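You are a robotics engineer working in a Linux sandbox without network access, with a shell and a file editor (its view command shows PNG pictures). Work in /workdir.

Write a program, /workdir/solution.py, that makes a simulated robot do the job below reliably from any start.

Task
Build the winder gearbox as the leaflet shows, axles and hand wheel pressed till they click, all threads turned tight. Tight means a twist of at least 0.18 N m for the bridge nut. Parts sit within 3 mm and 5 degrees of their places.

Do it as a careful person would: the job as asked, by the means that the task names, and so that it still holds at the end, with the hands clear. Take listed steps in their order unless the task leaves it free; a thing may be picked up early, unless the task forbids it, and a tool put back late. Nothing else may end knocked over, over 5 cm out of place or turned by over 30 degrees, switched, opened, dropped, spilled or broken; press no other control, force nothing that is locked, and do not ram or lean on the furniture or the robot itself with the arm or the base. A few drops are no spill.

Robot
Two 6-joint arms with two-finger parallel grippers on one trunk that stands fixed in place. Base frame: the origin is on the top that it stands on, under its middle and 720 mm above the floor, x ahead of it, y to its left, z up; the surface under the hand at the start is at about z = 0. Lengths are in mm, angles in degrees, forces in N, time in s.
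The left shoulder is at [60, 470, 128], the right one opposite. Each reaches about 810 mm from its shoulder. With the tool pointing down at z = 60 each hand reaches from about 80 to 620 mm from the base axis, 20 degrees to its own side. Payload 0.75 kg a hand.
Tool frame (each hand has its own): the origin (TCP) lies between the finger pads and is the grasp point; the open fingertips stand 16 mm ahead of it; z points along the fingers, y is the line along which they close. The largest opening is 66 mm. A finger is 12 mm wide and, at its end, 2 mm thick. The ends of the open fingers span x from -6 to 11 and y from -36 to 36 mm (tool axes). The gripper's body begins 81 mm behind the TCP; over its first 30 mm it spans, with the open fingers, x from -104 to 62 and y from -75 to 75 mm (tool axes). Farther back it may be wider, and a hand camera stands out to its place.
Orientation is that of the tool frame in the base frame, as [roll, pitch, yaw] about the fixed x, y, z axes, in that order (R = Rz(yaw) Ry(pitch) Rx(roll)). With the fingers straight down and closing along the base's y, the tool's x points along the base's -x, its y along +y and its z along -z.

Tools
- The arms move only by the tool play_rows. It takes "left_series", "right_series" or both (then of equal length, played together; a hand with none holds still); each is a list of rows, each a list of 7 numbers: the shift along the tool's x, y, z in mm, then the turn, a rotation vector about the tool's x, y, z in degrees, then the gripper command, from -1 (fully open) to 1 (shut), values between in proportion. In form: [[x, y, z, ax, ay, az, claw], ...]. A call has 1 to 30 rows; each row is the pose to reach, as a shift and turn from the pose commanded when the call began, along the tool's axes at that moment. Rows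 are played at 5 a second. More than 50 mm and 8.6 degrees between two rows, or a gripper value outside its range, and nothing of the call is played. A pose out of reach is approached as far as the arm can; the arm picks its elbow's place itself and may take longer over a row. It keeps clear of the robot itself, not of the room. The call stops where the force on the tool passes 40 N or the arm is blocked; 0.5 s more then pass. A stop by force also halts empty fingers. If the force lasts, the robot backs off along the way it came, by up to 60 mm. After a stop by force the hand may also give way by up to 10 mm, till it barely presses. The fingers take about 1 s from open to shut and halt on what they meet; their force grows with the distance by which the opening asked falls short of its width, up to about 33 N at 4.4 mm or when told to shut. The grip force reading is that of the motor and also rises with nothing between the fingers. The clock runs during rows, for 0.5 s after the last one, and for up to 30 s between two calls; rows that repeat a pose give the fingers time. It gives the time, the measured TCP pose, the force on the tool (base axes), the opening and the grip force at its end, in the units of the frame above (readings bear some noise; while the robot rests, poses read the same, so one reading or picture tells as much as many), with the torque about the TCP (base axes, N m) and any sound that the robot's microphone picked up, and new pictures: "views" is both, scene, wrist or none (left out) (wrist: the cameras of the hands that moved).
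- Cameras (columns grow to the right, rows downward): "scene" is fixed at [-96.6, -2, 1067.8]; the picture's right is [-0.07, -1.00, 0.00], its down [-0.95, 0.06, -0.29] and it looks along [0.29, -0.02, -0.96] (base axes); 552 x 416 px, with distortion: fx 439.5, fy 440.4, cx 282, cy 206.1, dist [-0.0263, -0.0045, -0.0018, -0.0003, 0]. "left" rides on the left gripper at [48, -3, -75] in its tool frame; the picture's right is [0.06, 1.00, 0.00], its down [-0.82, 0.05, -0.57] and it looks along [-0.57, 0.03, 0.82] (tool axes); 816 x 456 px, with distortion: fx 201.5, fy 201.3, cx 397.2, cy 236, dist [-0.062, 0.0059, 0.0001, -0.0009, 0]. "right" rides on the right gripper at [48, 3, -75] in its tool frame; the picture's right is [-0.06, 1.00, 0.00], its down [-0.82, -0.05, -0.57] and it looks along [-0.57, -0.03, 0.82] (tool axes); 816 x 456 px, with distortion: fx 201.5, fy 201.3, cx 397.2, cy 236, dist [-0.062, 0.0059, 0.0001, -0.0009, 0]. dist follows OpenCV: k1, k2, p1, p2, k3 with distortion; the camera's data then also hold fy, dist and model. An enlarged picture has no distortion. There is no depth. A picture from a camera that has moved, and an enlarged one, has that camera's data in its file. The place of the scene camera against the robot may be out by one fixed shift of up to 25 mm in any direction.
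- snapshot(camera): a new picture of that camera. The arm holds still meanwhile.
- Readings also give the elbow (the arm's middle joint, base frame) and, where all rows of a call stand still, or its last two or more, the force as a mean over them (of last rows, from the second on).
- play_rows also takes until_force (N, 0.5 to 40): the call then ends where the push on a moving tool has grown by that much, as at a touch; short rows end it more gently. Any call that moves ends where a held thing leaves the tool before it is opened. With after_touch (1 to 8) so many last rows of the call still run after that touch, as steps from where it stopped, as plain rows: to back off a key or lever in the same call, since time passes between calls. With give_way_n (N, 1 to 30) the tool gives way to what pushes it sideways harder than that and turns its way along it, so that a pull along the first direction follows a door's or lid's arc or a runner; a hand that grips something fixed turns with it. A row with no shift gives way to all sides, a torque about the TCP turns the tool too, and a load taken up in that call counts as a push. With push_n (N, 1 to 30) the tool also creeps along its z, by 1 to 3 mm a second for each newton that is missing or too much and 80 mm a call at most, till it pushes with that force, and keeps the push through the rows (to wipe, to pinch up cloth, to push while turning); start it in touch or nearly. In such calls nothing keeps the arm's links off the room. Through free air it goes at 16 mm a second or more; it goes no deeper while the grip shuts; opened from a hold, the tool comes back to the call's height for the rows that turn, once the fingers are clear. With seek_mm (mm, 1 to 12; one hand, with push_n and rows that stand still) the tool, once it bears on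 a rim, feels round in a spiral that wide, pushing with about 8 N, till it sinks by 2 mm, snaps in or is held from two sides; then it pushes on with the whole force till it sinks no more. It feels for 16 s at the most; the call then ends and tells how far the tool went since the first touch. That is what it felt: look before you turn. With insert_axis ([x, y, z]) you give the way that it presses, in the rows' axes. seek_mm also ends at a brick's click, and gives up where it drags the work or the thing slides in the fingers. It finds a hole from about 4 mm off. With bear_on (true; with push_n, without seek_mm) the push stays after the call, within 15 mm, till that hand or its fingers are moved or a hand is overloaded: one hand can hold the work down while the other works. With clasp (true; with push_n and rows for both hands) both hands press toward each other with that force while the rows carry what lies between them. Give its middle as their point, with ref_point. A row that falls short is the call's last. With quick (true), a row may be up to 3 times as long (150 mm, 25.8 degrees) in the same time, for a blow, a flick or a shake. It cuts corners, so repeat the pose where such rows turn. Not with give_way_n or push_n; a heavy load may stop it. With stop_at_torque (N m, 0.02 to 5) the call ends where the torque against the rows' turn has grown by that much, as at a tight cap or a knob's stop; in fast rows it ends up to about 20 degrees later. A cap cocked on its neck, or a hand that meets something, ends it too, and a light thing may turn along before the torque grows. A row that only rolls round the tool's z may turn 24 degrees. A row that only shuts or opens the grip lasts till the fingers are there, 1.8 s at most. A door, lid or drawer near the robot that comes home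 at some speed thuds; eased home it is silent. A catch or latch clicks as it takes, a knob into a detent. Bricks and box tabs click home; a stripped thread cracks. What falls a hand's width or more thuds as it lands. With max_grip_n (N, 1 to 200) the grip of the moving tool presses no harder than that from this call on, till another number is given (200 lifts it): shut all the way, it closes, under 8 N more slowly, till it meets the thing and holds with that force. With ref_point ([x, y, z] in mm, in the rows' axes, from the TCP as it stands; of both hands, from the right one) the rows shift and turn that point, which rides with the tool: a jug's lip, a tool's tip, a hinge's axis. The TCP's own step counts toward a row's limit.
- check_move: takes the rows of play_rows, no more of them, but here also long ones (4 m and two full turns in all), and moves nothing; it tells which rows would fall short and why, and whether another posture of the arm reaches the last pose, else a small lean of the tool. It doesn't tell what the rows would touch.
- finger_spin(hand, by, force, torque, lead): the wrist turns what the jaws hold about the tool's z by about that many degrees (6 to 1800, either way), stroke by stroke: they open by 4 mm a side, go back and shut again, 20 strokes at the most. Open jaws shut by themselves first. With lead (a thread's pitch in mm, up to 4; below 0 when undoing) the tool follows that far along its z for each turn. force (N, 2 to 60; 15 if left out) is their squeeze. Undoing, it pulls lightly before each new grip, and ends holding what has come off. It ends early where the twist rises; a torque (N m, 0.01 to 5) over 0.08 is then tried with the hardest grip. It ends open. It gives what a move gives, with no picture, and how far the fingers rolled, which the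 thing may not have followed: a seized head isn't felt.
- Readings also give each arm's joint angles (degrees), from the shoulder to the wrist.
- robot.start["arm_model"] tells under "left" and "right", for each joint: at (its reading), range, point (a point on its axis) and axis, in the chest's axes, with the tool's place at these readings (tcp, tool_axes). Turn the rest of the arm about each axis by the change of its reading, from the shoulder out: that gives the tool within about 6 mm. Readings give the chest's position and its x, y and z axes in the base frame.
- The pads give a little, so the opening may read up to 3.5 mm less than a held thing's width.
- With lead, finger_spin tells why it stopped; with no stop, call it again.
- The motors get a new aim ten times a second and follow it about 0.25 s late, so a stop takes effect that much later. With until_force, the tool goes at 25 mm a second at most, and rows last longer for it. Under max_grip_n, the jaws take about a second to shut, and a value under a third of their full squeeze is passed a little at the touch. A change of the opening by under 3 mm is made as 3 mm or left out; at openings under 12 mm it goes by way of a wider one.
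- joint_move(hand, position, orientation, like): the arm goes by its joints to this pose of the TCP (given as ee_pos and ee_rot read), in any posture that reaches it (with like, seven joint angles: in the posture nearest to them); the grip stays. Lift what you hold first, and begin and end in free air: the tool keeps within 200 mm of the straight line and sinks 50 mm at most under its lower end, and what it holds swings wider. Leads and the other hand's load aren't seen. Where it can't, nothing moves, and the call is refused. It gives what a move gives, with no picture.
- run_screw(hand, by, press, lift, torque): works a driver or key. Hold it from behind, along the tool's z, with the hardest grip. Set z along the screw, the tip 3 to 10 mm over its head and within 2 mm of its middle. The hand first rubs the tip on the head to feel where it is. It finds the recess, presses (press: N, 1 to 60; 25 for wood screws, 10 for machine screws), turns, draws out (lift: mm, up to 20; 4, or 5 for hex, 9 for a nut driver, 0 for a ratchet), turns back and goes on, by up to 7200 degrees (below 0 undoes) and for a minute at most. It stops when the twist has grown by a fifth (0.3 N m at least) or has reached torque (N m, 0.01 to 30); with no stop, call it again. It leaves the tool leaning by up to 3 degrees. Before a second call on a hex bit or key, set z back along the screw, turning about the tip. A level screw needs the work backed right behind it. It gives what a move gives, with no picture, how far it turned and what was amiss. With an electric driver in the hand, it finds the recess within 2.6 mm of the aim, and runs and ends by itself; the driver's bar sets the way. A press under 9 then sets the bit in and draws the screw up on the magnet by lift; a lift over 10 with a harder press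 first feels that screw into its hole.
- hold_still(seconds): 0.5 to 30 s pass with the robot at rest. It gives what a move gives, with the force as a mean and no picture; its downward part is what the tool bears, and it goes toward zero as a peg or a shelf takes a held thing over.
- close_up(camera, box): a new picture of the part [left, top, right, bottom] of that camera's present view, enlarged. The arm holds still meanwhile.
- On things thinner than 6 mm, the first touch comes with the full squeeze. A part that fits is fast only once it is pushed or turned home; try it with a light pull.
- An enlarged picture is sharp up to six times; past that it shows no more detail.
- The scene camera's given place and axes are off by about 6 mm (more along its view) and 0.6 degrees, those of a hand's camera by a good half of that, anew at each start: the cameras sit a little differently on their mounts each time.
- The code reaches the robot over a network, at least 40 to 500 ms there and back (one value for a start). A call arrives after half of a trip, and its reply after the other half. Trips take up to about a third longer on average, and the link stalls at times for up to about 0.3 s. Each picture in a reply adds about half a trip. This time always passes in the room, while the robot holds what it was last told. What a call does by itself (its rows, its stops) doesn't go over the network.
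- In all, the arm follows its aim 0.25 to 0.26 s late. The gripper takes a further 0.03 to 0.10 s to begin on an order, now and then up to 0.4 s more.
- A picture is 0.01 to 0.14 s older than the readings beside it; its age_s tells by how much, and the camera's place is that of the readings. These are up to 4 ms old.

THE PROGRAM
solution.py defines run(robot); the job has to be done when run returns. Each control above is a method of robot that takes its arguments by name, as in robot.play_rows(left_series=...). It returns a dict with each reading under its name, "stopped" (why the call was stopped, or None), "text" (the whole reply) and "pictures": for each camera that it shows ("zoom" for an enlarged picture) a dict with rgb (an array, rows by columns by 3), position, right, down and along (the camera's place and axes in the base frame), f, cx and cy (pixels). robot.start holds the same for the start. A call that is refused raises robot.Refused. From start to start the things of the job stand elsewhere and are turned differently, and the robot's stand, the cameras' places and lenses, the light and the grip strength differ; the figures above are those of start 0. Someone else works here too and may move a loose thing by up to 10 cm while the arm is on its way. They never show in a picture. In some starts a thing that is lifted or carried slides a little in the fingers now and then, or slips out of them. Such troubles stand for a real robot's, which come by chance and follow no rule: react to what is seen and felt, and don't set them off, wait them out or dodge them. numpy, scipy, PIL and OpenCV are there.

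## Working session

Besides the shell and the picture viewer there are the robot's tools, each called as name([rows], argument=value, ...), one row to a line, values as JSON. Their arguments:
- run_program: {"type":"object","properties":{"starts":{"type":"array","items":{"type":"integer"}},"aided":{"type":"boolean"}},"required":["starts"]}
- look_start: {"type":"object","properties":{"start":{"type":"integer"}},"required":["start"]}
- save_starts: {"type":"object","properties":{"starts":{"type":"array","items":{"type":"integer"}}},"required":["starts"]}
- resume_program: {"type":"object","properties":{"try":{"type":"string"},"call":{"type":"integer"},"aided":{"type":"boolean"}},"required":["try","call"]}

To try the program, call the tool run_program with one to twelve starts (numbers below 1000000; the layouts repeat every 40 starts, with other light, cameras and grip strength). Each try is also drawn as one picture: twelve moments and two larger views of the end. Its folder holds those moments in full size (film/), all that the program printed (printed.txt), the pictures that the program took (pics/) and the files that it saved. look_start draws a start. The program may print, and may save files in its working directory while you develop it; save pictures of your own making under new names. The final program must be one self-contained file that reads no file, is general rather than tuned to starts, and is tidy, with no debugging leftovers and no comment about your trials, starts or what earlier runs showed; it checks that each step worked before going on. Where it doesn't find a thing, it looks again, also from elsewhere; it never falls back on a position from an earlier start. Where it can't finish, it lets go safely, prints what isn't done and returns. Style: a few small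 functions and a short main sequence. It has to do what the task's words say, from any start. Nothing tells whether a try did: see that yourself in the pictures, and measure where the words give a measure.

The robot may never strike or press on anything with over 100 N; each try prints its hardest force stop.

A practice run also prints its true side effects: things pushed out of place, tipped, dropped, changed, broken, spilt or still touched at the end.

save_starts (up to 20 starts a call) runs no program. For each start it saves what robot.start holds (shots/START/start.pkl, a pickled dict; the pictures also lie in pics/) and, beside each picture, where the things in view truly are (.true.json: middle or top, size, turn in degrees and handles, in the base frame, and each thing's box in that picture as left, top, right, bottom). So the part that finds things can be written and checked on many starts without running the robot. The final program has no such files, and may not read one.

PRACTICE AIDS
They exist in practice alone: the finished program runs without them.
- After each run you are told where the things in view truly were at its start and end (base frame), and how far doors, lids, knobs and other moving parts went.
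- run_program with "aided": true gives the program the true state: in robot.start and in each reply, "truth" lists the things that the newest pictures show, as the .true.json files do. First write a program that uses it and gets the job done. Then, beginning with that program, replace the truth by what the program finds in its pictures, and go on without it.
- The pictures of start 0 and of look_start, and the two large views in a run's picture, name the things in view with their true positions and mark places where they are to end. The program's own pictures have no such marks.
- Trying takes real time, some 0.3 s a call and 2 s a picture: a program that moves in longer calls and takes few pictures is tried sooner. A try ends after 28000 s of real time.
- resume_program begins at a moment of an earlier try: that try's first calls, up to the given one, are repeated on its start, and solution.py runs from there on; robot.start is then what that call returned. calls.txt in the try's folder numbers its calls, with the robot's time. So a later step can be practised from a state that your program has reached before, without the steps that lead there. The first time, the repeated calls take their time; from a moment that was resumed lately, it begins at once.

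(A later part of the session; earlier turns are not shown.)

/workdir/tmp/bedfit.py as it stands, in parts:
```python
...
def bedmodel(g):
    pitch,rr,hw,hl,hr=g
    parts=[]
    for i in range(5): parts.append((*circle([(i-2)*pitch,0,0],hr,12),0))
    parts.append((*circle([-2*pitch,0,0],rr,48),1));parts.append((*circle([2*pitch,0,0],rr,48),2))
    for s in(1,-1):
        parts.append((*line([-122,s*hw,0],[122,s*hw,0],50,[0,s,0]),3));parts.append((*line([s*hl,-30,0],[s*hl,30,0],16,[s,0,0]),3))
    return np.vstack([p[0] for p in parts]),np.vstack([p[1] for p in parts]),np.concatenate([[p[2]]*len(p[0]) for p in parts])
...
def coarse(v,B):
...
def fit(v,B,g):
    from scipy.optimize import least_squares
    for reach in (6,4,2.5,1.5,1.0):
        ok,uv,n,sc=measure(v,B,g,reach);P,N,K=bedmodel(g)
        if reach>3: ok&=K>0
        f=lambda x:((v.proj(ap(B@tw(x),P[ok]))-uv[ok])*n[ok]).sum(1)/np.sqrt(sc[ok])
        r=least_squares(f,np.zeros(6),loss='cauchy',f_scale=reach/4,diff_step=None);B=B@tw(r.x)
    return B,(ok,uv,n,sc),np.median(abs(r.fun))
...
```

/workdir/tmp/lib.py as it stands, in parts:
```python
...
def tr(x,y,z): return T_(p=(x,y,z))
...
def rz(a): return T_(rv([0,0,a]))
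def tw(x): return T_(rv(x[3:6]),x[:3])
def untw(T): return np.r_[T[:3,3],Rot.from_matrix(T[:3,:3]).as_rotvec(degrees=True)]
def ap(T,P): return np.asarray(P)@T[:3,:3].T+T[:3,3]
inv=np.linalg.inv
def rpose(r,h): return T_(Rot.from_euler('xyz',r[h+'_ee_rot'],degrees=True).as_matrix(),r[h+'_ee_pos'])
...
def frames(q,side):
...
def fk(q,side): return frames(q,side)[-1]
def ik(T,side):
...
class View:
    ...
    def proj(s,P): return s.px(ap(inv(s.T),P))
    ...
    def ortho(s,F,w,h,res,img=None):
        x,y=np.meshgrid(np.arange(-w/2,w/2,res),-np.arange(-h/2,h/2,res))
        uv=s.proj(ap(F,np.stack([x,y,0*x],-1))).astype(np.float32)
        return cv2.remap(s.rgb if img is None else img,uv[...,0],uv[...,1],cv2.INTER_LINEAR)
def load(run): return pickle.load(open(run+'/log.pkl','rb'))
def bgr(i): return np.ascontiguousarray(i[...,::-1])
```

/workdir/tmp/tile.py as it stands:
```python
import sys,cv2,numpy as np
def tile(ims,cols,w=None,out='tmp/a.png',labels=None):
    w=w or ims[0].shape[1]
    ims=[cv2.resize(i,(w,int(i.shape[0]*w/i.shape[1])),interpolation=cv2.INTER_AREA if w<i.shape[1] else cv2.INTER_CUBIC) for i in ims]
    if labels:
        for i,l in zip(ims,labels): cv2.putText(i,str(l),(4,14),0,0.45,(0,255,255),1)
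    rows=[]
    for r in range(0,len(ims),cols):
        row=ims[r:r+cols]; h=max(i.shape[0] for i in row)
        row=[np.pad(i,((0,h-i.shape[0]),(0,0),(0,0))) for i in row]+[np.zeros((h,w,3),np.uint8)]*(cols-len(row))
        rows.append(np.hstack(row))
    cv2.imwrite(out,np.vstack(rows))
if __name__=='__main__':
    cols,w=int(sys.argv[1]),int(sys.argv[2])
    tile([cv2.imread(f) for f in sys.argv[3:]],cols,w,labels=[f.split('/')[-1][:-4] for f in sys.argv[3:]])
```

run_program(starts=[0,2,26], aided=true)

```text
start 0: the program ran to its end; ended at 126 s after 68 calls; force stops 0; side effects: none; picture: runs/006_start0/film.png
truly, at the start (base frame, mm): gearbox bed middle [213.0, 36.0, 39.0], turned -102.0 degrees; short spacer middle [295.0, 310.0, 4.0], turned 98.0 degrees; medium spacer middle [298.0, 371.0, 9.0], turned 66.0 degrees; long spacer middle [132.0, 202.0, 13.0], turned 2.0 degrees; input gear middle [182.0, -403.0, 34.0], turned -75.0 degrees; double gear middle [333.0, -167.0, 9.0], turned -42.0 degrees; double gear middle [87.0, -269.0, 9.0], turned -8.0 degrees; double gear middle [109.0, -156.0, 9.0], turned 8.0 degrees; output gear middle [277.0, -267.0, 10.0], turned 142.0 degrees; pillar middle [207.0, 362.0, 24.0], turned 174.0 degrees; pillar middle [308.0, 188.0, 24.0], turned 51.0 degrees; gearbox bridge middle [350.0, 40.0, 15.0], turned -90.0 degrees; gear axle middle [355.0, 391.0, 38.0], turned -90.0 degrees; gear axle middle [355.0, 353.0, 38.0], turned -90.0 degrees; gear axle middle [355.0, 315.0, 38.0], turned -90.0 degrees; gear axle middle [355.0, 277.0, 38.0], turned -90.0 degrees
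truly, at the end (base frame, mm): gearbox bed middle [213.0, 36.0, 39.0], turned -102.0 degrees; short spacer middle [295.0, 310.0, 4.0], turned 98.0 degrees; medium spacer middle [298.0, 371.0, 9.0], turned 66.0 degrees; long spacer middle [132.0, 202.0, 13.0], turned 2.0 degrees; input gear middle [182.0, -403.0, 34.0], turned -75.0 degrees; double gear middle [333.0, -167.0, 9.0], turned -42.0 degrees; double gear middle [87.0, -269.0, 9.0], turned -8.0 degrees; double gear middle [109.0, -156.0, 9.0], turned 8.0 degrees; output gear middle [277.0, -267.0, 10.0], turned 142.0 degrees; pillar middle [207.0, 362.0, 24.0], turned 174.0 degrees; pillar middle [308.0, 188.0, 24.0], turned 51.0 degrees; gearbox bridge middle [350.0, 40.0, 15.0], turned -90.0 degrees; gear axle middle [355.0, 391.0, 38.0], turned -90.0 degrees; gear axle middle [355.0, 353.0, 38.0], turned -90.0 degrees; gear axle middle [355.0, 315.0, 38.0], turned -90.0 degrees; gear axle middle [355.0, 277.0, 38.0], turned -90.0 degrees
-7.2, 0.1] w 66.0 None
 t 41.7 cmd [230.   30.4 212.3] err [ 1.   3.4 -8.3] rot [1.2 0.6 0.2] F [-4.1, 12.8, -5.2] w 66.0 None
 t 44.5 cmd [164.6 118.3 157.7] err [ 2.2  1.5 -9.3] rot [1.6 0.2 0.4] F [3.2, -7.4, 0.2] w 66.0 None
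 t 47.6 cmd [246.2 186.6 168.4] err [-3.5  0.  -6.5] rot [ 1.3  0.7 -0.8] F [3.1, -6.2, 1.4] w 66.0 None
 t 51.8 cmd [153.2 119.5 256.3] err [ 1.3  2.8 -6.4] rot [1.  0.3 0.8] F [-0.7, 7.7, -4.3] w 66.0 None
 t 56.2 cmd [207.7 235.8 164.1] err [ 0.5  1.9 -4.4] rot [0.6 0.4 0.1] F [4.3, -4.9, 2.3] w 66.0 None
 t 59.7 cmd [265.1 191.4 211.9] err [-3.4  2.4 -6.1] rot [ 0.8  0.5 -0.8] F [-5.2, 6.2, -3.0] w 66.0 None
 t 69.0 cmd [174.2  14.8 203.1] err [ 1.1 -2.7 -8.9] rot [-1.6  0.2 -0.5] F [-3.8, -16.9, -5.8] w 66.0 None
 t 71.9 cmd [ 204.6 -114.   162.7] err [ -1.2   1.7 -11.4] rot [-1.6  0.5 -0.2] F [3.8, 12.1, 1.6] w 66.0 None
 t 75.5 cmd [156.4  23.  217.7] err [ 29.5 -87.6 -41.6] rot [  -1.1   -0.8 -109.6] F [-3.4, -11.2, -4.2] w 66.0 None
 t 81.8 cmd [186.4 -57.5 188.6] err [-84.9  -5.7 -45.1] rot [  -1.2   -1.5 -108.7] F [2.8, 9.2, 0.0] w 66.0 None
 t 86.6 cmd [ 331.3 -117.2  217.3] err [-333.2  -62.9  -41.5] rot [  -0.4   -1.7 -108.5] F [-1.9, 6.4, -0.8] w 66.0 None
 t 88.8 cmd [ 167.7 -155.5  227.9] err [-165.1   49.9  -45.6] rot [  -3.7   11.  -102. ] F [2.8, -11.5, -3.0] w 66.0 None
 t 90.5 cmd [ 165.6 -147.2  210.9] err [-161.9   42.5  -29.9] rot [ -2.5  10.7 -92.2] F [2.4, -11.1, -3.3] w 66.0 None
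 t 93.7 cmd [ 156.1 -119.7  232.3] err [-122.9   24.   -36.4] rot [ -2.7  10.  -93.2] F [-3.2, 10.8, 1.4] w 66.0 None
 t 97.2 cmd [165.2   3.5 204.9] err [ -15.6 -115.7  -54.4] rot [ -3.1  10.9 -92.8] F [-3.9, -7.5, -3.0] w 66.0 None
 t 103.4 cmd [200.8   0.9 237.2] err [ -49.5 -147.5  -58.4] rot [ -3.   10.8 -92.2] F [2.7, 9.0, 2.4] w 66.0 None
 t 108.0 cmd [304.6 -41.3 165.5] err [-211.2 -200.5  -57.2] rot [ -2.6  10.9 -92.9] F [1.3, 7.5, 1.0] w 66.0 None
 t 112.3 cmd [187.5  42.1 181.2] err [  -4.6 -176.6  -61.4] rot [ -3.1  11.  -91.9] F [-4.2, -8.3, -1.4] w 66.0 None
 t 115.9 cmd [ 230.4 -145.   241.3] err [-222.2  -28.   -39.9] rot [ -2.6  10.  -93.5] F [1.0, -3.5, -4.9] w 66.0 None
 t 119.2 cmd [180.8 -99.6 181.3] err [-134.   -18.2  -34.9] rot [ -2.4  11.5 -93.2] F [-0.1, 2.9, 3.0] w 66.0 None
 t 122.2 cmd [230.1  60.1 151.8] err [ -34.6 -230.5  -62.2] rot [ -2.2  11.4 -92.9] F [-0.7, 0.5, 3.5] w 66.0 None
 t 125.2 cmd [210.8 -93.5 200. ] err [-157.5  -59.8  -43.1] rot [ -3.1  10.9 -92.7] F [3.4, -7.8, -2.5] w 66.0 None

start 2: the program ran to its end; ended at 108 s after 68 calls; force stops 0; side effects: none; picture: runs/006_start2/film.png
truly, at the start (base frame, mm): gearbox bed middle [293.0, 2.0, 39.0], turned -88.0 degrees; short spacer middle [143.0, 88.0, 4.0], turned 172.0 degrees; medium spacer middle [337.0, 250.0, 9.0], turned -164.0 degrees; long spacer middle [358.0, 48.0, 13.0], turned -165.0 degrees; input gear middle [404.0, -299.0, 34.0], turned 55.0 degrees; double gear middle [305.0, -294.0, 9.0], turned 60.0 degrees; double gear middle [208.0, -198.0, 9.0], turned 175.0 degrees; double gear middle [208.0, -375.0, 9.0], turned 162.0 degrees; output gear middle [288.0, -212.0, 10.0], turned 176.0 degrees; pillar middle [322.0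, 344.0, 24.0], turned 166.0 degrees; pillar middle [278.0, 315.0, 24.0], turned 29.0 degrees; gearbox bridge middle [400.0, -10.0, 15.0], turned -90.0 degrees; gear axle middle [402.0, 348.0, 38.0], turned -88.0 degrees; gear axle middle [403.0, 310.0, 38.0], turned -88.0 degrees; gear axle middle [404.0, 272.0, 38.0], turned -88.0 degrees; gear axle middle [405.0, 234.0, 38.0], turned -88.0 degrees
truly, at the end (base frame, mm): gearbox bed middle [293.0, 2.0, 39.0], turned -88.0 degrees; short spacer middle [143.0, 88.0, 4.0], turned 172.0 degrees; medium spacer middle [337.0, 250.0, 9.0], turned -164.0 degrees; long spacer middle [358.0, 48.0, 13.0], turned -165.0 degrees; input gear middle [404.0, -299.0, 34.0], turned 55.0 degrees; double gear middle [305.0, -294.0, 9.0], turned 60.0 degrees; double gear middle [208.0, -198.0, 9.0], turned 175.0 degrees; double gear middle [208.0, -375.0, 9.0], turned 162.0 degrees; output gear middle [288.0, -212.0, 10.0], turned 176.0 degrees; pillar middle [322.0, 344.0, 24.0], turned 166.0 degrees; pillar middle [278.0, 315.0, 24.0], turned 29.0 degrees; gearbox bridge middle [400.0, -10.0, 15.0], turned -90.0 degrees; gear axle middle [402.0, 348.0, 38.0], turned -88.0 degrees; gear axle middle [403.0, 310.0, 38.0], turned -88.0 degrees; gear axle middle [404.0, 272.0, 38.0], turned -88.0 degrees; gear axle middle [405.0, 234.0, 38.0], turned -88.0 degrees
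.8 0.2] F [4.1, -7.7, 1.3] w 66.0 None
 t 33.2 cmd [164.6  84.3 157.7] err [ 1.4  3.2 -4.7] rot [0.9 0.3 0.6] F [0.2, 0.8, 3.0] w 66.0 None
 t 36.1 cmd [246.2 152.6 168.4] err [-1.8 -0.4 -6.9] rot [ 1.2  0.7 -0.4] F [1.3, -6.7, 1.3] w 66.0 None
 t 39.7 cmd [153.2  85.5 256.3] err [-0.4  2.7 -7. ] rot [0.8 0.4 0.6] F [-2.0, 9.5, -5.3] w 66.0 None
 t 42.5 cmd [292.2  73.8 157.2] err [-4.1  3.7 -7.1] rot [1.2 0.6 0.3] F [-5.2, 6.3, -1.5] w 66.0 None
 t 47.5 cmd [207.7 201.8 164.1] err [ 0.4  0.7 -5.8] rot [0.8 0.5 0.1] F [4.6, -4.7, 0.6] w 66.0 None
 t 50.7 cmd [265.1 157.4 211.9] err [-2.4  1.6 -7. ] rot [ 1.   0.4 -0.7] F [-5.0, 6.8, -3.3] w 66.0 None
 t 53.4 cmd [331.3 155.2 217.3] err [ -0.2  -2.2 -10. ] rot [1.3 1.3 0.2] F [4.9, -8.9, 1.7] w 66.0 None
 t 60.0 cmd [ 167.7 -189.5  227.9] err [ 3.  -0.8 -4.8] rot [-1.1  0.5 -0.7] F [2.6, 5.7, 3.1] w 66.0 None
 t 62.0 cmd [ 165.6 -181.2  210.9] err [ 1.6 -0.5 -1. ] rot [-0.1  0.  -0.1] F [2.2, 0.8, 3.6] w 66.0 None
 t 64.8 cmd [ 156.1 -153.7  232.3] err [-2.2 -2.6 -8.4] rot [-1.4  0.5  0.2] F [-4.4, -5.3, -4.0] w 66.0 None
 t 68.0 cmd [ 277.4 -127.4  151.3] err [-4.4 -3.7 -8. ] rot [-1.2  0.8  0.7] F [-5.0, -7.8, -2.1] w 66.0 None
 t 70.5 cmd [ 333.2 -116.5  253.1] err [-3.9  0.2 -8.3] rot [-1.1  0.7  0.8] F [-7.7, -10.6, -6.8] w 66.0 None
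 t 72.5 cmd [333.7 -73.4 238.9] err [ -2.2  -0.9 -10.3] rot [-1.2  0.8 -0.2] F [-9.4, -13.0, -7.5] w 66.0 None
 t 75.3 cmd [200.8 -33.1 237.2] err [  2.    2.2 -15.7] rot [-1.8  0.6  0.4] F [5.9, 14.8, 5.1] w 66.0 None
 t 77.7 cmd [252.8 -17.  231.2] err [-3.7 -0.1 -7.9] rot [-1.3  0.4 -0.1] F [-5.9, -13.5, -6.1] w 66.0 None
 t 83.5 cmd [253.2 -66.4 145.9] err [ -2.2   0.4 -14.5] rot [-1.6  0.7  0.1] F [5.0, 13.6, 1.7] w 66.0 None
 t 87.7 cmd [304.6 -75.3 165.5] err [ -2.1   0.7 -14.5] rot [-1.5  0.9  0.5] F [6.7, 8.9, 0.4] w 66.0 None
 t 91.1 cmd [ 239.8 -152.   213.6] err [  1.9  -0.5 -10.9] rot [-1.6  0.8 -0.6] F [4.6, 6.3, -0.3] w 66.0 None
 t 95.5 cmd [ 230.4 -179.   241.3] err [ 2.  -0.4 -7.4] rot [-1.1  0.8 -0.1] F [5.4, 6.9, 4.4] w 66.0 None
 t 97.8 cmd [218.6 -95.4 250.4] err [ 0.2 -2.6 -9.5] rot [-1.   0.6  0.1] F [-1.4, -8.3, -5.3] w 66.0 None
 t 100.8 cmd [ 180.8 -133.6  181.3] err [-2.2  0.9 -7.1] rot [-1.2  0.4  0.1] F [2.0, 7.7, 0.7] w 66.0 None
 t 103.8 cmd [ 200.2 -132.3  255.3] err [-0.5 -2.5 -6.3] rot [-1.1  0.7 -0.7] F [-3.1, -9.4, -5.7] w 66.0 None
 t 107.2 cmd [153.8  -5.9 170.4] err [ 3.7 -2.1 -4.1] rot [-0.7  0.1 -0.3] F [1.8, 1.6, 3.9] w 66.0 None

start 26: the program ran to its end; ended at 90 s after 68 calls; force stops 0; side effects: none; picture: runs/006_start26/film.png
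truly, at the start (base frame, mm): gearbox bed middle [255.0, -25.0, 39.0], turned 97.0 degrees; short spacer middle [106.0, 236.0, 4.0], turned 43.0 degrees; medium spacer middle [324.0, 185.0, 9.0], turned 53.0 degrees; long spacer middle [89.0, 281.0, 13.0], turned -66.0 degrees; input gear middle [218.0, -205.0, 34.0], turned 56.0 degrees; double gear middle [309.0, -216.0, 9.0], turned -40.0 degrees; double gear middle [368.0, -419.0, 9.0], turned 163.0 degrees; double gear middle [178.0, -346.0, 9.0], turned 175.0 degrees; output gear middle [290.0, -429.0, 10.0], turned -11.0 degrees; pillar middle [324.0, 274.0, 24.0], turned -33.0 degrees; pillar middle [258.0, 140.0, 24.0], turned 16.0 degrees; gearbox bridge middle [358.0, 23.0, 15.0], turned -83.0 degrees; gear axle middle [372.0, 355.0, 38.0], turned -90.0 degrees; gear axle middle [372.0, 317.0, 38.0], turned -90.0 degrees; gear axle middle [372.0, 279.0, 38.0], turned -90.0 degrees; gear axle middle [372.0, 241.0, 38.0], turned -90.0 degrees
truly, at the end (base frame, mm): gearbox bed middle [255.0, -25.0, 39.0], turned 97.0 degrees; short spacer middle [106.0, 236.0, 4.0], turned 43.0 degrees; medium spacer middle [324.0, 185.0, 9.0], turned 53.0 degrees; long spacer middle [89.0, 281.0, 13.0], turned -66.0 degrees; input gear middle [218.0, -205.0, 34.0], turned 56.0 degrees; double gear middle [309.0, -216.0, 9.0], turned -40.0 degrees; double gear middle [368.0, -419.0, 9.0], turned 163.0 degrees; double gear middle [178.0, -346.0, 9.0], turned 175.0 degrees; output gear middle [290.0, -429.0, 10.0], turned -11.0 degrees; pillar middle [324.0, 274.0, 24.0], turned -33.0 degrees; pillar middle [258.0, 140.0, 24.0], turned 16.0 degrees; gearbox bridge middle [358.0, 23.0, 15.0], turned -83.0 degrees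; gear axle middle [372.0, 355.0, 38.0], turned -90.0 degrees; gear axle middle [372.0, 317.0, 38.0], turned -90.0 degrees; gear axle middle [372.0, 279.0, 38.0], turned -90.0 degrees; gear axle middle [372.0, 241.0, 38.0], turned -90.0 degrees
 [3.9, -7.9, 0.8] w 66.0 None
 t 28.3 cmd [164.6  57.3 157.7] err [ 2.4  2.7 -4.8] rot [ 0.8 -0.1  0.7] F [-0.1, 0.4, 4.1] w 66.0 None
 t 30.3 cmd [246.2 125.6 168.4] err [-2.9 -0.1 -8.2] rot [ 1.4  0.8 -0.8] F [3.3, -7.9, 0.2] w 66.0 None
 t 33.4 cmd [153.2  58.5 256.3] err [ 0.3  2.  -6.4] rot [1.4 0.3 0.4] F [-3.1, 10.7, -6.1] w 66.0 None
 t 35.9 cmd [292.2  46.8 157.2] err [-2.1  2.8 -7.7] rot [1.4 0.8 0. ] F [-6.7, 10.9, -2.9] w 66.0 None
 t 40.4 cmd [207.7 174.8 164.1] err [ 1.5  1.1 -6. ] rot [0.6 0.3 0.3] F [3.5, -6.9, 0.2] w 66.0 None
 t 43.1 cmd [265.1 130.4 211.9] err [-3.   1.2 -7.3] rot [ 1.2  0.7 -0.8] F [-6.1, 9.0, -4.7] w 66.0 None
 t 45.2 cmd [186.4  68.5 188.6] err [ 0.9  3.6 -5.8] rot [1.4 0.4 0.1] F [-2.8, 10.8, -4.4] w 66.0 None
 t 51.4 cmd [ 331.3 -178.2  217.3] err [-1.9  0.1 -6.8] rot [-0.9  0.8  0.1] F [2.7, 3.5, 2.3] w 66.0 None
 t 53.5 cmd [ 167.7 -216.5  227.9] err [ 0.5 -2.9 -4.2] rot [-1.   0.3 -0.3] F [2.9, 2.2, 4.4] w 66.0 None
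 t 54.9 cmd [ 165.6 -208.2  210.9] err [-0.2 -2.3 -2.7] rot [-0.5  0.2  0.1] F [2.3, -1.1, 1.0] w 66.0 None
 t 57.2 cmd [ 156.1 -180.7  232.3] err [-2.  -2.9 -7.6] rot [-0.9  0.5  0. ] F [-3.0, -4.5, -4.9] w 66.0 None
 t 59.9 cmd [ 277.4 -154.4  151.3] err [-4.2 -3.6 -6.6] rot [-0.9  0.6  0.4] F [-2.0, -4.4, -1.3] w 66.0 None
 t 61.8 cmd [ 333.2 -143.5  253.1] err [ -0.6   0.  -10.1] rot [-1.1  0.7  0.6] F [-6.6, -8.2, -5.3] w 66.0 None
 t 63.3 cmd [ 333.7 -100.4  238.9] err [ 1.5 -1.4 -9.4] rot [-1.   0.9 -0.2] F [-7.6, -10.2, -5.9] w 66.0 None
 t 66.2 cmd [190.2 -26.7 257.9] err [ 0.4  0.1 -7.2] rot [-1.4  0.4 -0. ] F [-3.1, -14.7, -6.2] w 66.0 None
 t 68.0 cmd [200.8 -60.1 237.2] err [ -2.5   2.  -12.9] rot [-1.8  0.6  0. ] F [1.6, 4.3, -0.5] w 66.0 None
 t 69.9 cmd [252.8 -44.  231.2] err [-2.3 -1.8 -9.5] rot [-1.2  0.5 -0. ] F [-5.1, -10.3, -4.8] w 66.0 None
 t 75.2 cmd [253.2 -93.4 145.9] err [ -2.    0.6 -12.5] rot [-1.5  0.8  0.2] F [5.5, 10.7, 0.8] w 66.0 None
 t 80.5 cmd [ 223.  -222.1  182.8] err [ 0.2  0.9 -5.6] rot [-0.9  0.7  0.7] F [3.8, 7.0, 0.6] w 66.0 None
 t 83.6 cmd [ 304.6 -102.3  165.5] err [-4.2 -3.4 -8.5] rot [-1.3  0.8 -0.1] F [-6.5, -6.8, -1.0] w 66.0 None
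 t 85.9 cmd [284.6 -65.9 196.8] err [-0.3 -3.4 -8.3] rot [-1.1  0.5  0.2] F [-5.6, -11.1, -4.6] w 66.0 None
 t 87.8 cmd [ 230.4 -206.   241.3] err [-0.6  1.1 -8.4] rot [-1.1  0.8 -0. ] F [3.5, 6.4, 3.2] w 66.0 None
 t 89.5 cmd [ 218.6 -122.4  250.4] err [-1.9 -1.7 -8.1] rot [-1.3  0.5 -0.1] F [-1.5, -7.5, -3.4] w 66.0 None
```

```bash
cd /workdir; cat > tmp/t2.py <<'E'
import sys;sys.path.insert(0,'tmp')
import warnings;warnings.simplefilter('ignore')
from bedfit import *
from scipy.optimize import least_squares
G=eval(sys.argv[1])
data=[]
for st in (0,2,26):
    L=load(f'runs/006_start{st}');b=[t for t in L[0][2]['truth'] if t['name']=='gearbox bed'][0];B0=tr(*b['centre'][:2],12)@rz(b['yaw'])
    for n,k,r in L[1:]:
        if 'left_ee_pos' in r: last=r
        if n=='close_up':
            v=View(r['pictures']['zoom']);B=coarse(v,B0)
            if B is None: continue
            try:B,m,e=fit(v,B,G)
            except Exception: continue
            if m[0].sum()>200 and e<0.3: data.append((v,B,m,st,k['camera'],last,B0))
print(len(data))
def res(d,g,x):
    v,B,m=d[:3];P,N,K=bedmodel(g[:5]);P[:,0]+=np.where(K==3,g[5],0)
    return ((v.proj(ap(B@tw(x),P[m[0]]))-m[1][m[0]])*m[2][m[0]]).sum(1)/np.sqrt(m[3][m[0]])
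from scipy.sparse import lil_matrix
sub=data[::3]
def f(x): 
    g=[x[0],x[1],x[2],130,x[3],x[4]]
    return np.concatenate([res(d,g,x[5+6*i:11+6*i]) for i,d in enumerate(sub)])
r=least_squares(f,np.r_[G[0],G[1],G[2],G[4],0,np.zeros(6*len(sub))],loss='cauchy',f_scale=0.2,max_nfev=15);print(r.x[:5],np.median(abs(r.fun)))
pickle.dump([(d[0].T0,d[1],d[3],d[4],{k:v for k,v in d[5].items() if k!='pictures'},d[6]) for d in data],open('tmp/cal.pkl','wb'))
from tile import tile
tile([bgr(d[0].ortho(d[1],280,90,0.2)) for d in data[20:80:25]],1)
E
python3 tmp/t2.py "[36,16,38,130,3]"
```

```text
65
[36.36 15.58 38.06  3.03 -0.07] 0.05867457725024131
```

View /workdir/tmp/a.png

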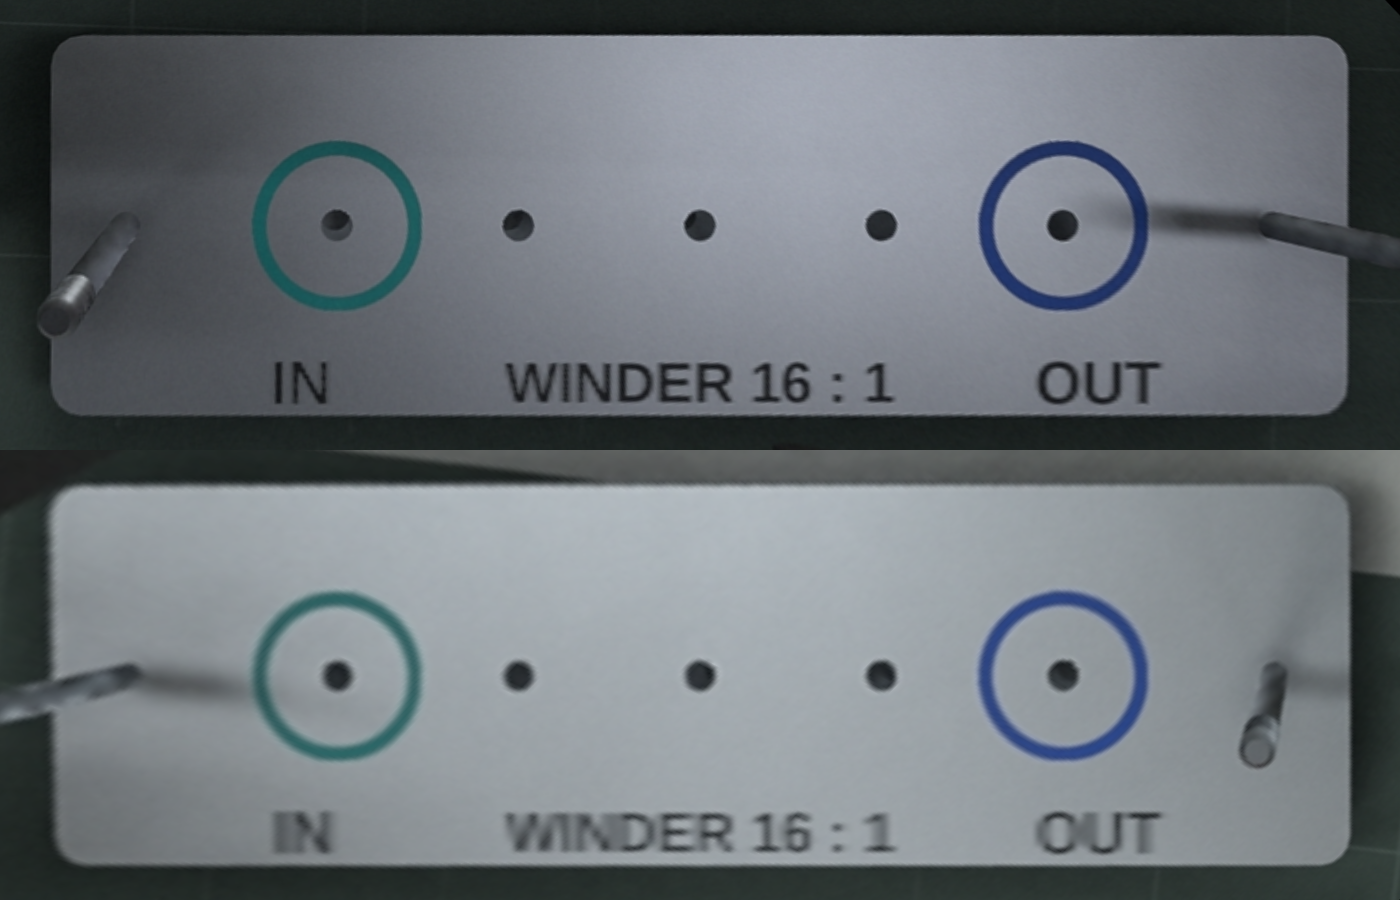

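```bash
cd /workdir; python3 tmp/t2.py "[36.35,15.55,38.05,130,3.03]"; cat > tmp/t3.py <<'E'
import sys;sys.path.insert(0,'tmp')
from lib import *
from scipy.optimize import least_squares
D=pickle.load(open('tmp/cal.pkl','rb'))
for st in (0,2,26):
  for h,sd in (('left',1),('right',-1)):
    d=[x for x in D if x[2]==st and x[3]==h]
    if len(d)<6: continue
    print(st,h,len(d))
    X=np.mean([untw(inv(rpose(x[4],h))@x[0]) for x in d],0); X=tw(X)
    rows=[]
    for T0,B,_,_,r,B0 in d:
        Tc=B0@inv(B)@T0   # true camera
        q=ik(T0@inv(X),sd); qt=ik(Tc@inv(X),sd)
        rows.append((q,Tc,r))
        if st!=0: print('  ',q.round(0),'dq',(qt-q),'dp',((Tc@inv(X))[:3,3]-(T0@inv(X))[:3,3]).round(1),'dR',untw(Tc@inv(T0))[3:].round(1))
E
python3 tmp/t3.py
```

```text
65
[36.38 15.55 38.05  3.04 -0.08] 0.06106763081814958
0 left 8
2 left 13
   [-62. -23. 132.   4.  33.  -7.] dq [-0.75  0.01  1.32  0.01 -2.57 -3.75] dp [-4.  -3.4 -3.9] dR [-2.3  1.5  2. ]
   [-81. -24. 131.  22.  40. -35.] dq [-0.75  0.34  1.08  0.06 -2.25 -3.85] dp [-6.  -3.6 -5.6] dR [-1.9  2.1  1.4]
   [-64.  13.  74.   0.  94. -76.] dq [ 0.08 -0.63  2.11 -1.36 -3.03 -2.04] dp [-2.5 -4.2 -6.4] dR [-2.   0.5  2.1]
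   [-56.   8.  96.   0.  78. -73.] dq [-0.04 -0.39  1.74 -1.25 -2.94 -2.24] dp [-2.7 -4.  -6.2] dR [-2.   0.1  2.5]
   [-50.  10.  76.   0.  96. -39.] dq [ 0.24 -0.64  2.07 -1.74 -2.81 -1.9 ] dp [-2.  -4.4 -6.3] dR [-2.1  0.4  2.1]
   [-55. -18. 133. -36.  37.  57.] dq [-0.78 -0.16  1.33 -1.62 -2.74 -2.12] dp [-1.6 -2.3 -2.8] dR [-1.3  1.4  3. ]
   [-64.   5.  92.   0.  84. -81.] dq [ 0.03 -0.46  1.88 -1.3  -3.03 -2.1 ] dp [-2.9 -3.9 -6.7] dR [-2.   0.4  2.3]
   [-54.  -2.  94.   0.  90. -70.] dq [ 0.01 -0.66  2.07 -1.42 -3.03 -2.11] dp [-2.9 -4.3 -6.8] dR [-2.1  0.2  2.2]
   [-60. -18. 130.   2.  29.  -3.] dq [-0.7   0.03  1.28  0.02 -2.58 -3.72] dp [-3.6 -3.1 -3.5] dR [-2.3  1.4  2.1]
   [-76.   7.  77.  -0.  97.  51.] dq [-0.24 -0.56  2.   -1.61 -2.35 -2.39] dp [-6.8 -2.7 -6.5] dR [-1.2  1.3  2. ]
   [-60.  21.  77.  -0.  84. 116.] dq [ 0.12 -0.77  2.4  -1.41 -2.38 -2.03] dp [-4.4 -0.2 -6.2] dR [-1.3  0.8  2.4]
   [-57.   3.  91.   0.  87. -62.] dq [-0.02 -0.58  1.96 -1.42 -2.98 -2.15] dp [-3.2 -4.4 -6.4] dR [-2.1  0.3  2.3]
   [-53.   0.  95.   9.  68. -28.] dq [ 0.03 -0.31  1.48 -1.47 -2.4  -2.15] dp [-2.9 -4.4 -5.2] dR [-2.5  0.8  1.9]
2 right 12
   [ 74. -34. 130. -12.  47.  20.] dq [-3.11 -1.5   1.11  5.63  0.16  0.06] dp [-0.5 -8.3 -3.1] dR [ 1.9  5.3 -3.7]
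   [ 82. -31. 131. -27.  48.  44.] dq [-2.61 -1.62  1.24  4.93  0.04  0.94] dp [  0.3 -10.7  -5.7] dR [ 1.5  5.2 -4.2]
   [ 53.  19.  61.  -0. 101.  36.] dq [-2.36 -0.63  0.9   4.36  0.23  1.06] dp [-0.  -5.4  0.9] dR [ 2.2  3.7 -2.7]
   [ 56.  27.  51.   0. 103.  28.] dq [-2.24 -0.79  1.19  4.37  0.03  1.17] dp [ 0.7 -5.7  1.2] dR [ 2.1  3.7 -2.5]
   [72. 23. 60. -0. 99. 89.] dq [-2.05 -1.27  1.71  4.46  0.18  1.38] dp [-1.3 -7.3  2.1] dR [ 0.8  4.3 -2.8]
   [ 67.  30.  47.  -0. 104.  54.] dq [-2.05 -1.32  1.93  4.31 -0.08  1.39] dp [ 0.1 -7.   2. ] dR [ 1.1  4.1 -2.5]
   [  65.   20.   81.    0.   81. -112.] dq [-2.11 -0.83  1.01  5.01 -0.25  1.24] dp [-2.2 -2.6  2.1] dR [ 2.2  4.4 -4.3]
   [ 60.   3.  92.  -0.  87. -88.] dq [-2.17 -0.86  1.01  4.64 -0.41  1.25] dp [-3.7 -1.6  0.9] dR [ 2.5  3.8 -3.8]
   [ 72.  -2.  92. -10.  74.  31.] dq [-2.31 -1.12  1.2   4.56  0.06  1.31] dp [-1.5 -7.3 -1.7] dR [ 1.7  4.6 -3.6]
   [ 59. -18. 128.  33.  42. -54.] dq [-3.15 -0.86  0.9   5.94  1.03 -0.35] dp [ 5.  -4.   5.6] dR [ 2.4  5.1 -4.3]
   [ 67.   2.  84.   0.  96. -62.] dq [-2.16 -0.97  1.12  4.48 -0.34  1.31] dp [-3.4 -2.9  1. ] dR [ 1.9  4.  -3.1]
   [ 81.   1. 109. -11.  31.  17.] dq [-2.04 -1.35  1.68  4.65 -0.37  1.53] dp [ 6.6 -9.9 -1.3] dR [ 1.1  5.2 -4.8]
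26 left 15
   [-54. -18. 134. -20.  27.  29.] dq [ 0.21  1.12  0.05 -2.21 -1.95  2.63] dp [ 3.8 -4.6 -2.6] dR [-0.9 -0.6 -0.2]
   [-64. -18. 128.   4.  32.  -6.] dq [ 0.45  0.99  0.18 -1.27 -1.77  1.82] dp [ 2.4 -4.  -4.1] dR [-0.5 -0.1 -0.6]
   [-83. -19. 126.  22.  40. -35.] dq [ 0.8   1.12  0.1  -1.25 -1.58  1.86] dp [ 1.4 -4.  -6. ] dR [ 0.1  0.3 -0.9]
   [-66.  18.  67.   0.  96. -76.] dq [ 1.   -0.32  1.94 -2.2  -2.1   3.14] dp [ 0.5 -0.7 -7.6] dR [-1.4  1.8 -2.3]
   [-58.  12.  91.   0.  79. -73.] dq [ 0.85  0.12  1.3  -2.   -1.95  2.92] dp [-0.2 -1.1 -7.4] dR [-1.6  1.4 -1.6]
   [-52.  14.  70.  -0.  98. -39.] dq [ 0.93 -0.03  1.6  -2.23 -2.07  3.09] dp [ 0.9 -2.4 -8. ] dR [-1.9  1.4 -2.3]
   [-58. -13. 128. -35.  36.  56.] dq [-0.08  0.93  0.19 -2.68 -2.13  3.09] dp [ 2.5 -6.3 -1.9] dR [-1.5 -0.7 -0.2]
   [-66.  10.  86.   0.  85. -81.] dq [ 0.97 -0.07  1.62 -2.17 -2.06  3.09] dp [-0.3 -0.8 -7.8] dR [-1.4  1.8 -1.8]
   [-57.   2.  89.   0.  91. -70.] dq [ 1.03 -0.14  1.67 -2.17 -2.05  3.18] dp [-0.3 -1.3 -7.7] dR [-1.7  1.5 -2. ]
   [-62. -13. 126.   2.  29.  -3.] dq [ 0.52  1.05 -0.08 -1.36 -1.55  1.92] dp [ 3.5 -3.9 -3.3] dR [-0.5 -0.2 -0.5]
   [-77.  13.  68.  -0. 100.  51.] dq [ 0.29  0.    1.49 -2.14 -2.09  2.42] dp [-4.4 -4.2 -7.6] dR [-1.1  2.  -2.4]
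   [-61.  26.  69.  -0.  87. 116.] dq [ 0.39 -0.35  1.99 -2.32 -2.26  2.57] dp [-4.2 -2.2 -7.3] dR [-1.7  1.7 -1.9]
   [-74. -24. 136.  31.  36. -48.] dq [ 0.84  1.18  0.23 -0.67 -1.65  1.28] dp [ 2.  -2.5 -6.5] dR [ 0.3  0.3 -0.7]
   [-59.   8.  85.   0.  89. -62.] dq [ 0.96  0.01  1.48 -2.15 -1.99  3.1 ] dp [-0.  -1.7 -7.7] dR [-1.6  1.6 -2. ]
   [ -72.   12.   83.   -0.   87. -110.] dq [ 1.09 -0.35  2.   -2.33 -2.13  3.26] dp [-0.4  0.7 -7.7] dR [-1.3  2.1 -1.9]
26 right 15
   [ 74. -41. 134. -13.  50.  20.] dq [-1.28 -0.12  0.56  0.23 -0.08 -1.12] dp [ 4.5 -3.9 -3.5] dR [-0.7 -0.3 -0.4]
   [ 83. -37. 135. -27.  51.  45.] dq [-0.92 -0.15  0.47 -0.5  -0.35 -0.21] dp [ 4.9 -2.6 -1.5] dR [-0.2 -0.6 -0.5]
   [ 66. -22. 115.   9.  70. -28.] dq [-0.81  0.03  0.13 -0.89  1.01 -0.42] dp [ 4.9 -6.  -2.4] dR [-1.4 -0.5 -0.2]
   [ 60.  -5. 114. -10.  54.  31.] dq [ 0.21  0.45 -0.3  -1.13  0.73  0.61] dp [ 1.6 -1.4 -1.2] dR [-1.1 -0.4 -0.1]
   [50. 14. 68. -0. 99. 36.] dq [ 0.29  0.66 -0.82 -1.42  1.17  0.97] dp [ 1.8 -2.1 -0.5] dR [-1.7 -0.5 -0.9]
   [ 53.  22.  59.   0. 100.  27.] dq [ 0.18  0.72 -1.05 -1.33  1.38  0.88] dp [ 2.1 -2.4 -0.2] dR [-1.6 -0.5 -0.9]
   [ 74.  24.  52.   0. 105. 119.] dq [-0.51  0.74 -1.5  -0.86  1.39  0.3 ] dp [ 6.7 -2.   1.6] dR [-0.8 -0.6 -1. ]
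   [71. 16. 69.  0. 97. 90.] dq [-0.21  0.57 -1.01 -1.09  1.14  0.45] dp [ 5.1 -1.7  1. ] dR [-1.  -0.8 -0.8]
   [66. 23. 59.  0. 99. 54.] dq [ 0.1   0.5  -0.88 -1.27  1.22  0.79] dp [ 2.8 -2.4  0.6] dR [-1.3 -0.8 -0.9]
   [  63.   15.   88.    0.   78. -112.] dq [-0.24  0.41 -0.66 -1.54  1.    0.33] dp [ 6.1 -3.5  0.5] dR [-1.4 -1.  -0.2]
   [ 57. -10. 111.   0.  80.  47.] dq [ 0.08  0.68 -0.51 -1.36  0.72  0.59] dp [ 3.8 -2.  -0.8] dR [-1.5 -0.6 -0.3]
   [ 53.   5.  99.  10.  59. -30.] dq [ 0.1   0.35 -0.36 -1.31  1.18  0.51] dp [ 0.8 -3.5 -2.2] dR [-1.6 -0.1  0.1]
   [61. 21. 69. -0. 91. 26.] dq [ 0.17  0.46 -0.75 -1.32  1.22  0.78] dp [ 2.3 -2.6  0.3] dR [-1.5 -0.7 -0.6]
   [ 61. -20. 112.  -6.  71.  19.] dq [-0.29  0.34 -0.08 -1.    0.65  0.28] dp [ 3.6 -3.6 -1.6] dR [-1.2 -0.4 -0.6]
   [ 71.  -7.  97. -10.  74.  32.] dq [-0.3   0.18 -0.2  -0.89  0.76  0.32] dp [ 4.2 -3.3 -0.1] dR [-0.9 -0.5 -0.7]
```

```bash
cd /workdir; cat > tmp/t4.py <<'E'
import sys;sys.path.insert(0,'tmp')
from lib import *
from scipy.optimize import least_squares
D=pickle.load(open('tmp/cal.pkl','rb'))
def grav(q,sd):
    F=frames(q,sd); out=[]
    pts=[(F[1]@tr(20,0,200))[:3,3],(F[2]@tr(150,0,0))[:3,3],(F[5]@tr(-10,0,-110))[:3,3]];m=[0.8,0.7,0.9]
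    ax=[F[0][:3,2],F[1][:3,1],F[2][:3,1],F[3][:3,0],F[4][:3,1],F[5][:3,2]]
    first=[0,0,1,2,2,2]
    for j in range(6):
        out.append(sum(np.cross(pts[k]-F[j][:3,3],[0,0,-9.81*m[k]])@ax[j] for k in range(first[j],3))/1000)
    return np.array(out)
for st in (0,2,26):
  for h,sd in (('left',1),('right',-1)):
    d=[x for x in D if x[2]==st and x[3]==h]
    if len(d)<6: continue
    Xs=np.array([untw(inv(rpose(x[4],h))@x[0]) for x in d]); X=tw(Xs.mean(0))
    print(st,h,len(d),Xs.mean(0),Xs.std(0))
    Q=[ik(x[0]@inv(X),sd) for x in d]; Gv=[grav(q,sd) for q in Q]
    for name,use in (('joint',[0]),('tool',[1]),('joint+tool',[0,1]),('joint+flex',[0,2]),('j+t+flex',[0,1,2]),('t+flex',[1,2])):
        def f(x,pri=True):
            o=[]
            for (T0,B,_,_,r,B0),q,g in zip(d,Q,Gv):
                Tc=B0@tr(x[18],x[19],x[20])@rz(x[21])@inv(B)@T0
                T=fk(q+x[:6]*(0 in use)+x[12:18]*g*(2 in use),sd)@tw(x[6:12]*(1 in use))@X
                e=untw(inv(T@inv(X))@Tc@inv(X));o.append(e*[1,1,1,3,3,3])
            return np.r_[np.concatenate(o),x[:18]*0.1,x[18:]*[1,1,0.3,1]] if pri else np.array(o)/[1,1,1,3,3,3]
        r=least_squares(f,np.zeros(22));e=f(r.x,False)
        print('  %-10s'%name,np.sqrt((e**2).mean(0)),'|',*[r.x[6*u:6*u+6].round(1) for u in use],r.x[18:].round(1))
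E
python3 tmp/t4.py
```

```text
0 left 8 [ 48.37  -3.27 -74.24 -28.13 -26.44  83.49] [0.74 0.57 0.19 0.07 0.05 0.04]
  joint      [1.8  1.97 0.68 0.11 0.3  0.07] | [ 0.7  0.5 -0.2  0.9  3.3 -0.2] [-2.2 -1.6  5.6  1.4]
  tool       [2.24 1.37 1.02 2.41 1.23 0.28] | [ 4.5 -1.   6.6 -1.2  2.3 -0.8] [ 8.3 -2.8  1.4  1.3]
  joint+tool [0.6  0.66 0.83 0.15 0.16 0.05] | [ 0.9  0.8 -0.3  1.1  2.9  0. ] [ 2.  -2.8  3.2 -0.   0.4  0. ] [-1.3 -1.   1.4  1.3]
  joint+flex [1.59 1.6  0.49 0.17 0.26 0.07] | [ 0.6  1.5 -2.2  1.   3.3 -0.2] [-0.  -0.1  0.4  4.7  0.6  0.2] [-0.9 -0.8  5.   1.3]
  j+t+flex   [0.64 0.58 0.38 0.18 0.17 0.03] | [ 0.9  1.8 -3.   1.1  2.7  0.1] [ 1.7 -3.   1.   0.1  0.2  0.1] [ 0.  -0.1  0.8  1.  -1.6  0.2] [-0.5 -0.5  0.6  1.1]
  t+flex     [2.1  1.78 1.01 0.53 0.73 0.43] | [ 2.3 -1.5  4.1 -0.7  0.7 -1.1] [ 0.   0.   0.7 -1.6 -2.5  0.2] [  2.7  -7.4 -11.    1.6]
2 left 13 [ 47.44  -2.42 -73.98 -28.03 -26.46  83.66] [0.99 0.56 0.19 0.04 0.04 0.04]
  joint      [0.8  1.54 0.31 0.29 0.12 0.07] | [-0.  -0.1  0.3 -1.3 -1.4 -1.8] [ 1.5  0.7  5.8 -0.3]
  tool       [1.   1.21 1.04 1.03 0.97 0.47] | [-0.9 -1.8  0.1  1.2 -0.2 -2. ] [-1.6  2.1  5.6 -0.5]
  joint+tool [0.32 0.28 0.23 0.06 0.08 0.03] | [ 0.2 -0.5  1.1 -1.4 -1.7 -0.7] [-1.  -2.   3.   0.4 -0.1 -0.7] [ 0.7  0.4  1.1 -0.5]
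  joint+flex [0.71 1.49 0.27 0.3  0.13 0.09] | [-0.  -0.1  2.  -1.4 -1.6 -1.8] [-0.  -0.  -0.4 -0.9 -0.1 -0.5] [ 1.1  0.6  5.2 -0.3]
  j+t+flex   [0.32 0.31 0.19 0.06 0.07 0.03] | [ 0.2 -0.7  0.9 -1.4 -1.7 -0.7] [-1.1 -2.   3.2  0.4 -0.1 -0.7] [-0.   0.   0.1  0.   0.   0. ] [ 0.5  0.3  1.1 -0.5]
  t+flex     [1.07 0.8  0.71 0.52 0.83 0.47] | [-0.2 -1.6 -3.1  0.9  0.5 -2.2] [-0.  -0.  -0.2 -0.5 -1.3  2.5] [ 0.3  3.5 14.2 -0.3]
2 right 12 [ 47.82   3.25 -74.63 -26.87 -28.53  90.24] [0.37 0.41 0.21 0.03 0.04 0.03]
  joint      [0.99 1.07 0.66 0.31 0.19 0.04] | [-2.1 -0.5  0.3  4.5  0.4  2.1] [-2.1  1.   1.7 -0.6]
  tool       [2.48 2.63 1.71 1.51 3.28 1.7 ] | [-1.  -3.  -5.6 -1.3  0.3  4.6] [-3.8  1.9  5.  -0.3]
  joint+tool [0.26 0.42 0.43 0.11 0.13 0.05] | [-1.9 -0.5  0.3  4.6  0.4  1.1] [-0.9 -1.5 -2.2  0.3 -0.2  1.1] [-2.   1.   3.4 -0.6]
  joint+flex [0.84 1.2  0.44 0.25 0.13 0.07] | [-2.1 -1.1 -0.3  4.6  0.4  2. ] [ 0.   0.1  0.2 -0.8  0.2 -0.3] [-1.4  0.7  2.  -0.6]
  j+t+flex   [0.35 0.51 0.3  0.13 0.07 0.04] | [-1.9 -0.9  1.2  4.6  0.3  1.1] [-0.7 -1.6 -2.1  0.3 -0.1  1.1] [ 0.   0.  -0.2 -0.1  0.1 -0.4] [-1.1  0.5  3.4 -0.6]
  t+flex     [2.26 2.38 1.39 1.52 3.28 1.64] | [-2.5 -3.1 -1.3 -1.3 -0.4  4.6] [-0.  -0.   0.1  3.4  2.   8.6] [-3.   1.7 -0.2 -0.3]
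26 left 15 [ 48.58  -2.83 -74.51 -28.06 -26.44  83.68] [0.44 0.66 0.33 0.05 0.05 0.03]
  joint      [2.03 1.35 0.69 0.18 0.09 0.12] | [ 0.8  0.6 -1.6 -2.1  0.4  3. ] [-2.5 -0.7 10.5 -0.2]
  tool       [1.24 1.32 0.95 0.89 1.48 0.82] | [-2.1  1.1  4.   0.5  0.4  1.4] [ 1.6 -1.6  3.   0.1]
  joint+tool [0.25 0.16 0.22 0.07 0.08 0.03] | [ 0.7 -0.2  0.3 -2.2 -0.6  1.5] [-2.9  0.4  5.  -0.1 -0.1  1.5] [-0.3 -0.1  2.4 -0.2]
  joint+flex [1.49 0.83 0.47 0.21 0.23 0.19] | [ 0.8  0.7  4.  -2.3  0.   3.1] [ 0.  -0.1 -1.3 -2.6 -0.5 -1. ] [-1.2 -0.3  8.6 -0.2]
  j+t+flex   [0.25 0.15 0.16 0.07 0.07 0.02] | [ 0.7 -0.4  0.3 -2.2 -0.7  1.5] [-2.9  0.4  5.4 -0.1 -0.   1.5] [ 0.   0.   0.   0.1  0.2 -0.1] [-0.1 -0.   2.2 -0.2]
  t+flex     [1.4  1.07 0.73 0.7  1.35 0.79] | [-1.4  1.2  0.9  0.3  1.   1.2] [-0.  -0.  -0.2 -0.8 -1.3  4.3] [-0.1 -2.5 10.1  0.3]
26 right 15 [ 48.18   2.62 -74.7  -26.9  -28.52  90.27] [0.27 0.33 0.19 0.04 0.06 0.04]
  joint      [1.15 1.15 0.57 0.1  0.19 0.14] | [ 0.  -0.3  0.6 -1.3  0.5  1.1] [-2.4  1.5 -0.9 -0.5]
  tool       [1.17 0.96 1.05 0.75 0.75 0.46] | [1.6 1.3 0.1 1.  0.2 0.8] [ 3.2  3.6  0.3 -0.5]
  joint+tool [0.51 0.67 0.55 0.12 0.11 0.08] | [-0.1 -0.2 -0.1 -1.4  1.   0.6] [ 1.3  1.7 -1.2 -0.   0.2  0.6] [-1.8  1.2  3.  -0.7]
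  joint+flex [0.93 0.99 0.57 0.14 0.19 0.09] | [ 0.1 -0.3 -1.7 -1.4  0.7  1.1] [ 0.   0.   0.5  1.2  0.3 -0.7] [-2.   1.2 -0.2 -0.4]
  j+t+flex   [0.56 0.67 0.5  0.12 0.12 0.1 ] | [-0.1 -0.1 -1.7 -1.4  1.   0.6] [ 1.3  1.8 -1.  -0.   0.2  0.6] [ 0.  -0.   0.4 -0.1 -0.4 -0.7] [-1.3  0.8  2.6 -0.7]
  t+flex     [1.05 1.02 0.64 0.59 0.67 0.43] | [ 1.1  1.2  0.5  0.7 -0.2  0.9] [-0.  -0.   0.2 -1.1  0.3 -4.5] [ 1.3  4.4 -3.2 -0.4]
```

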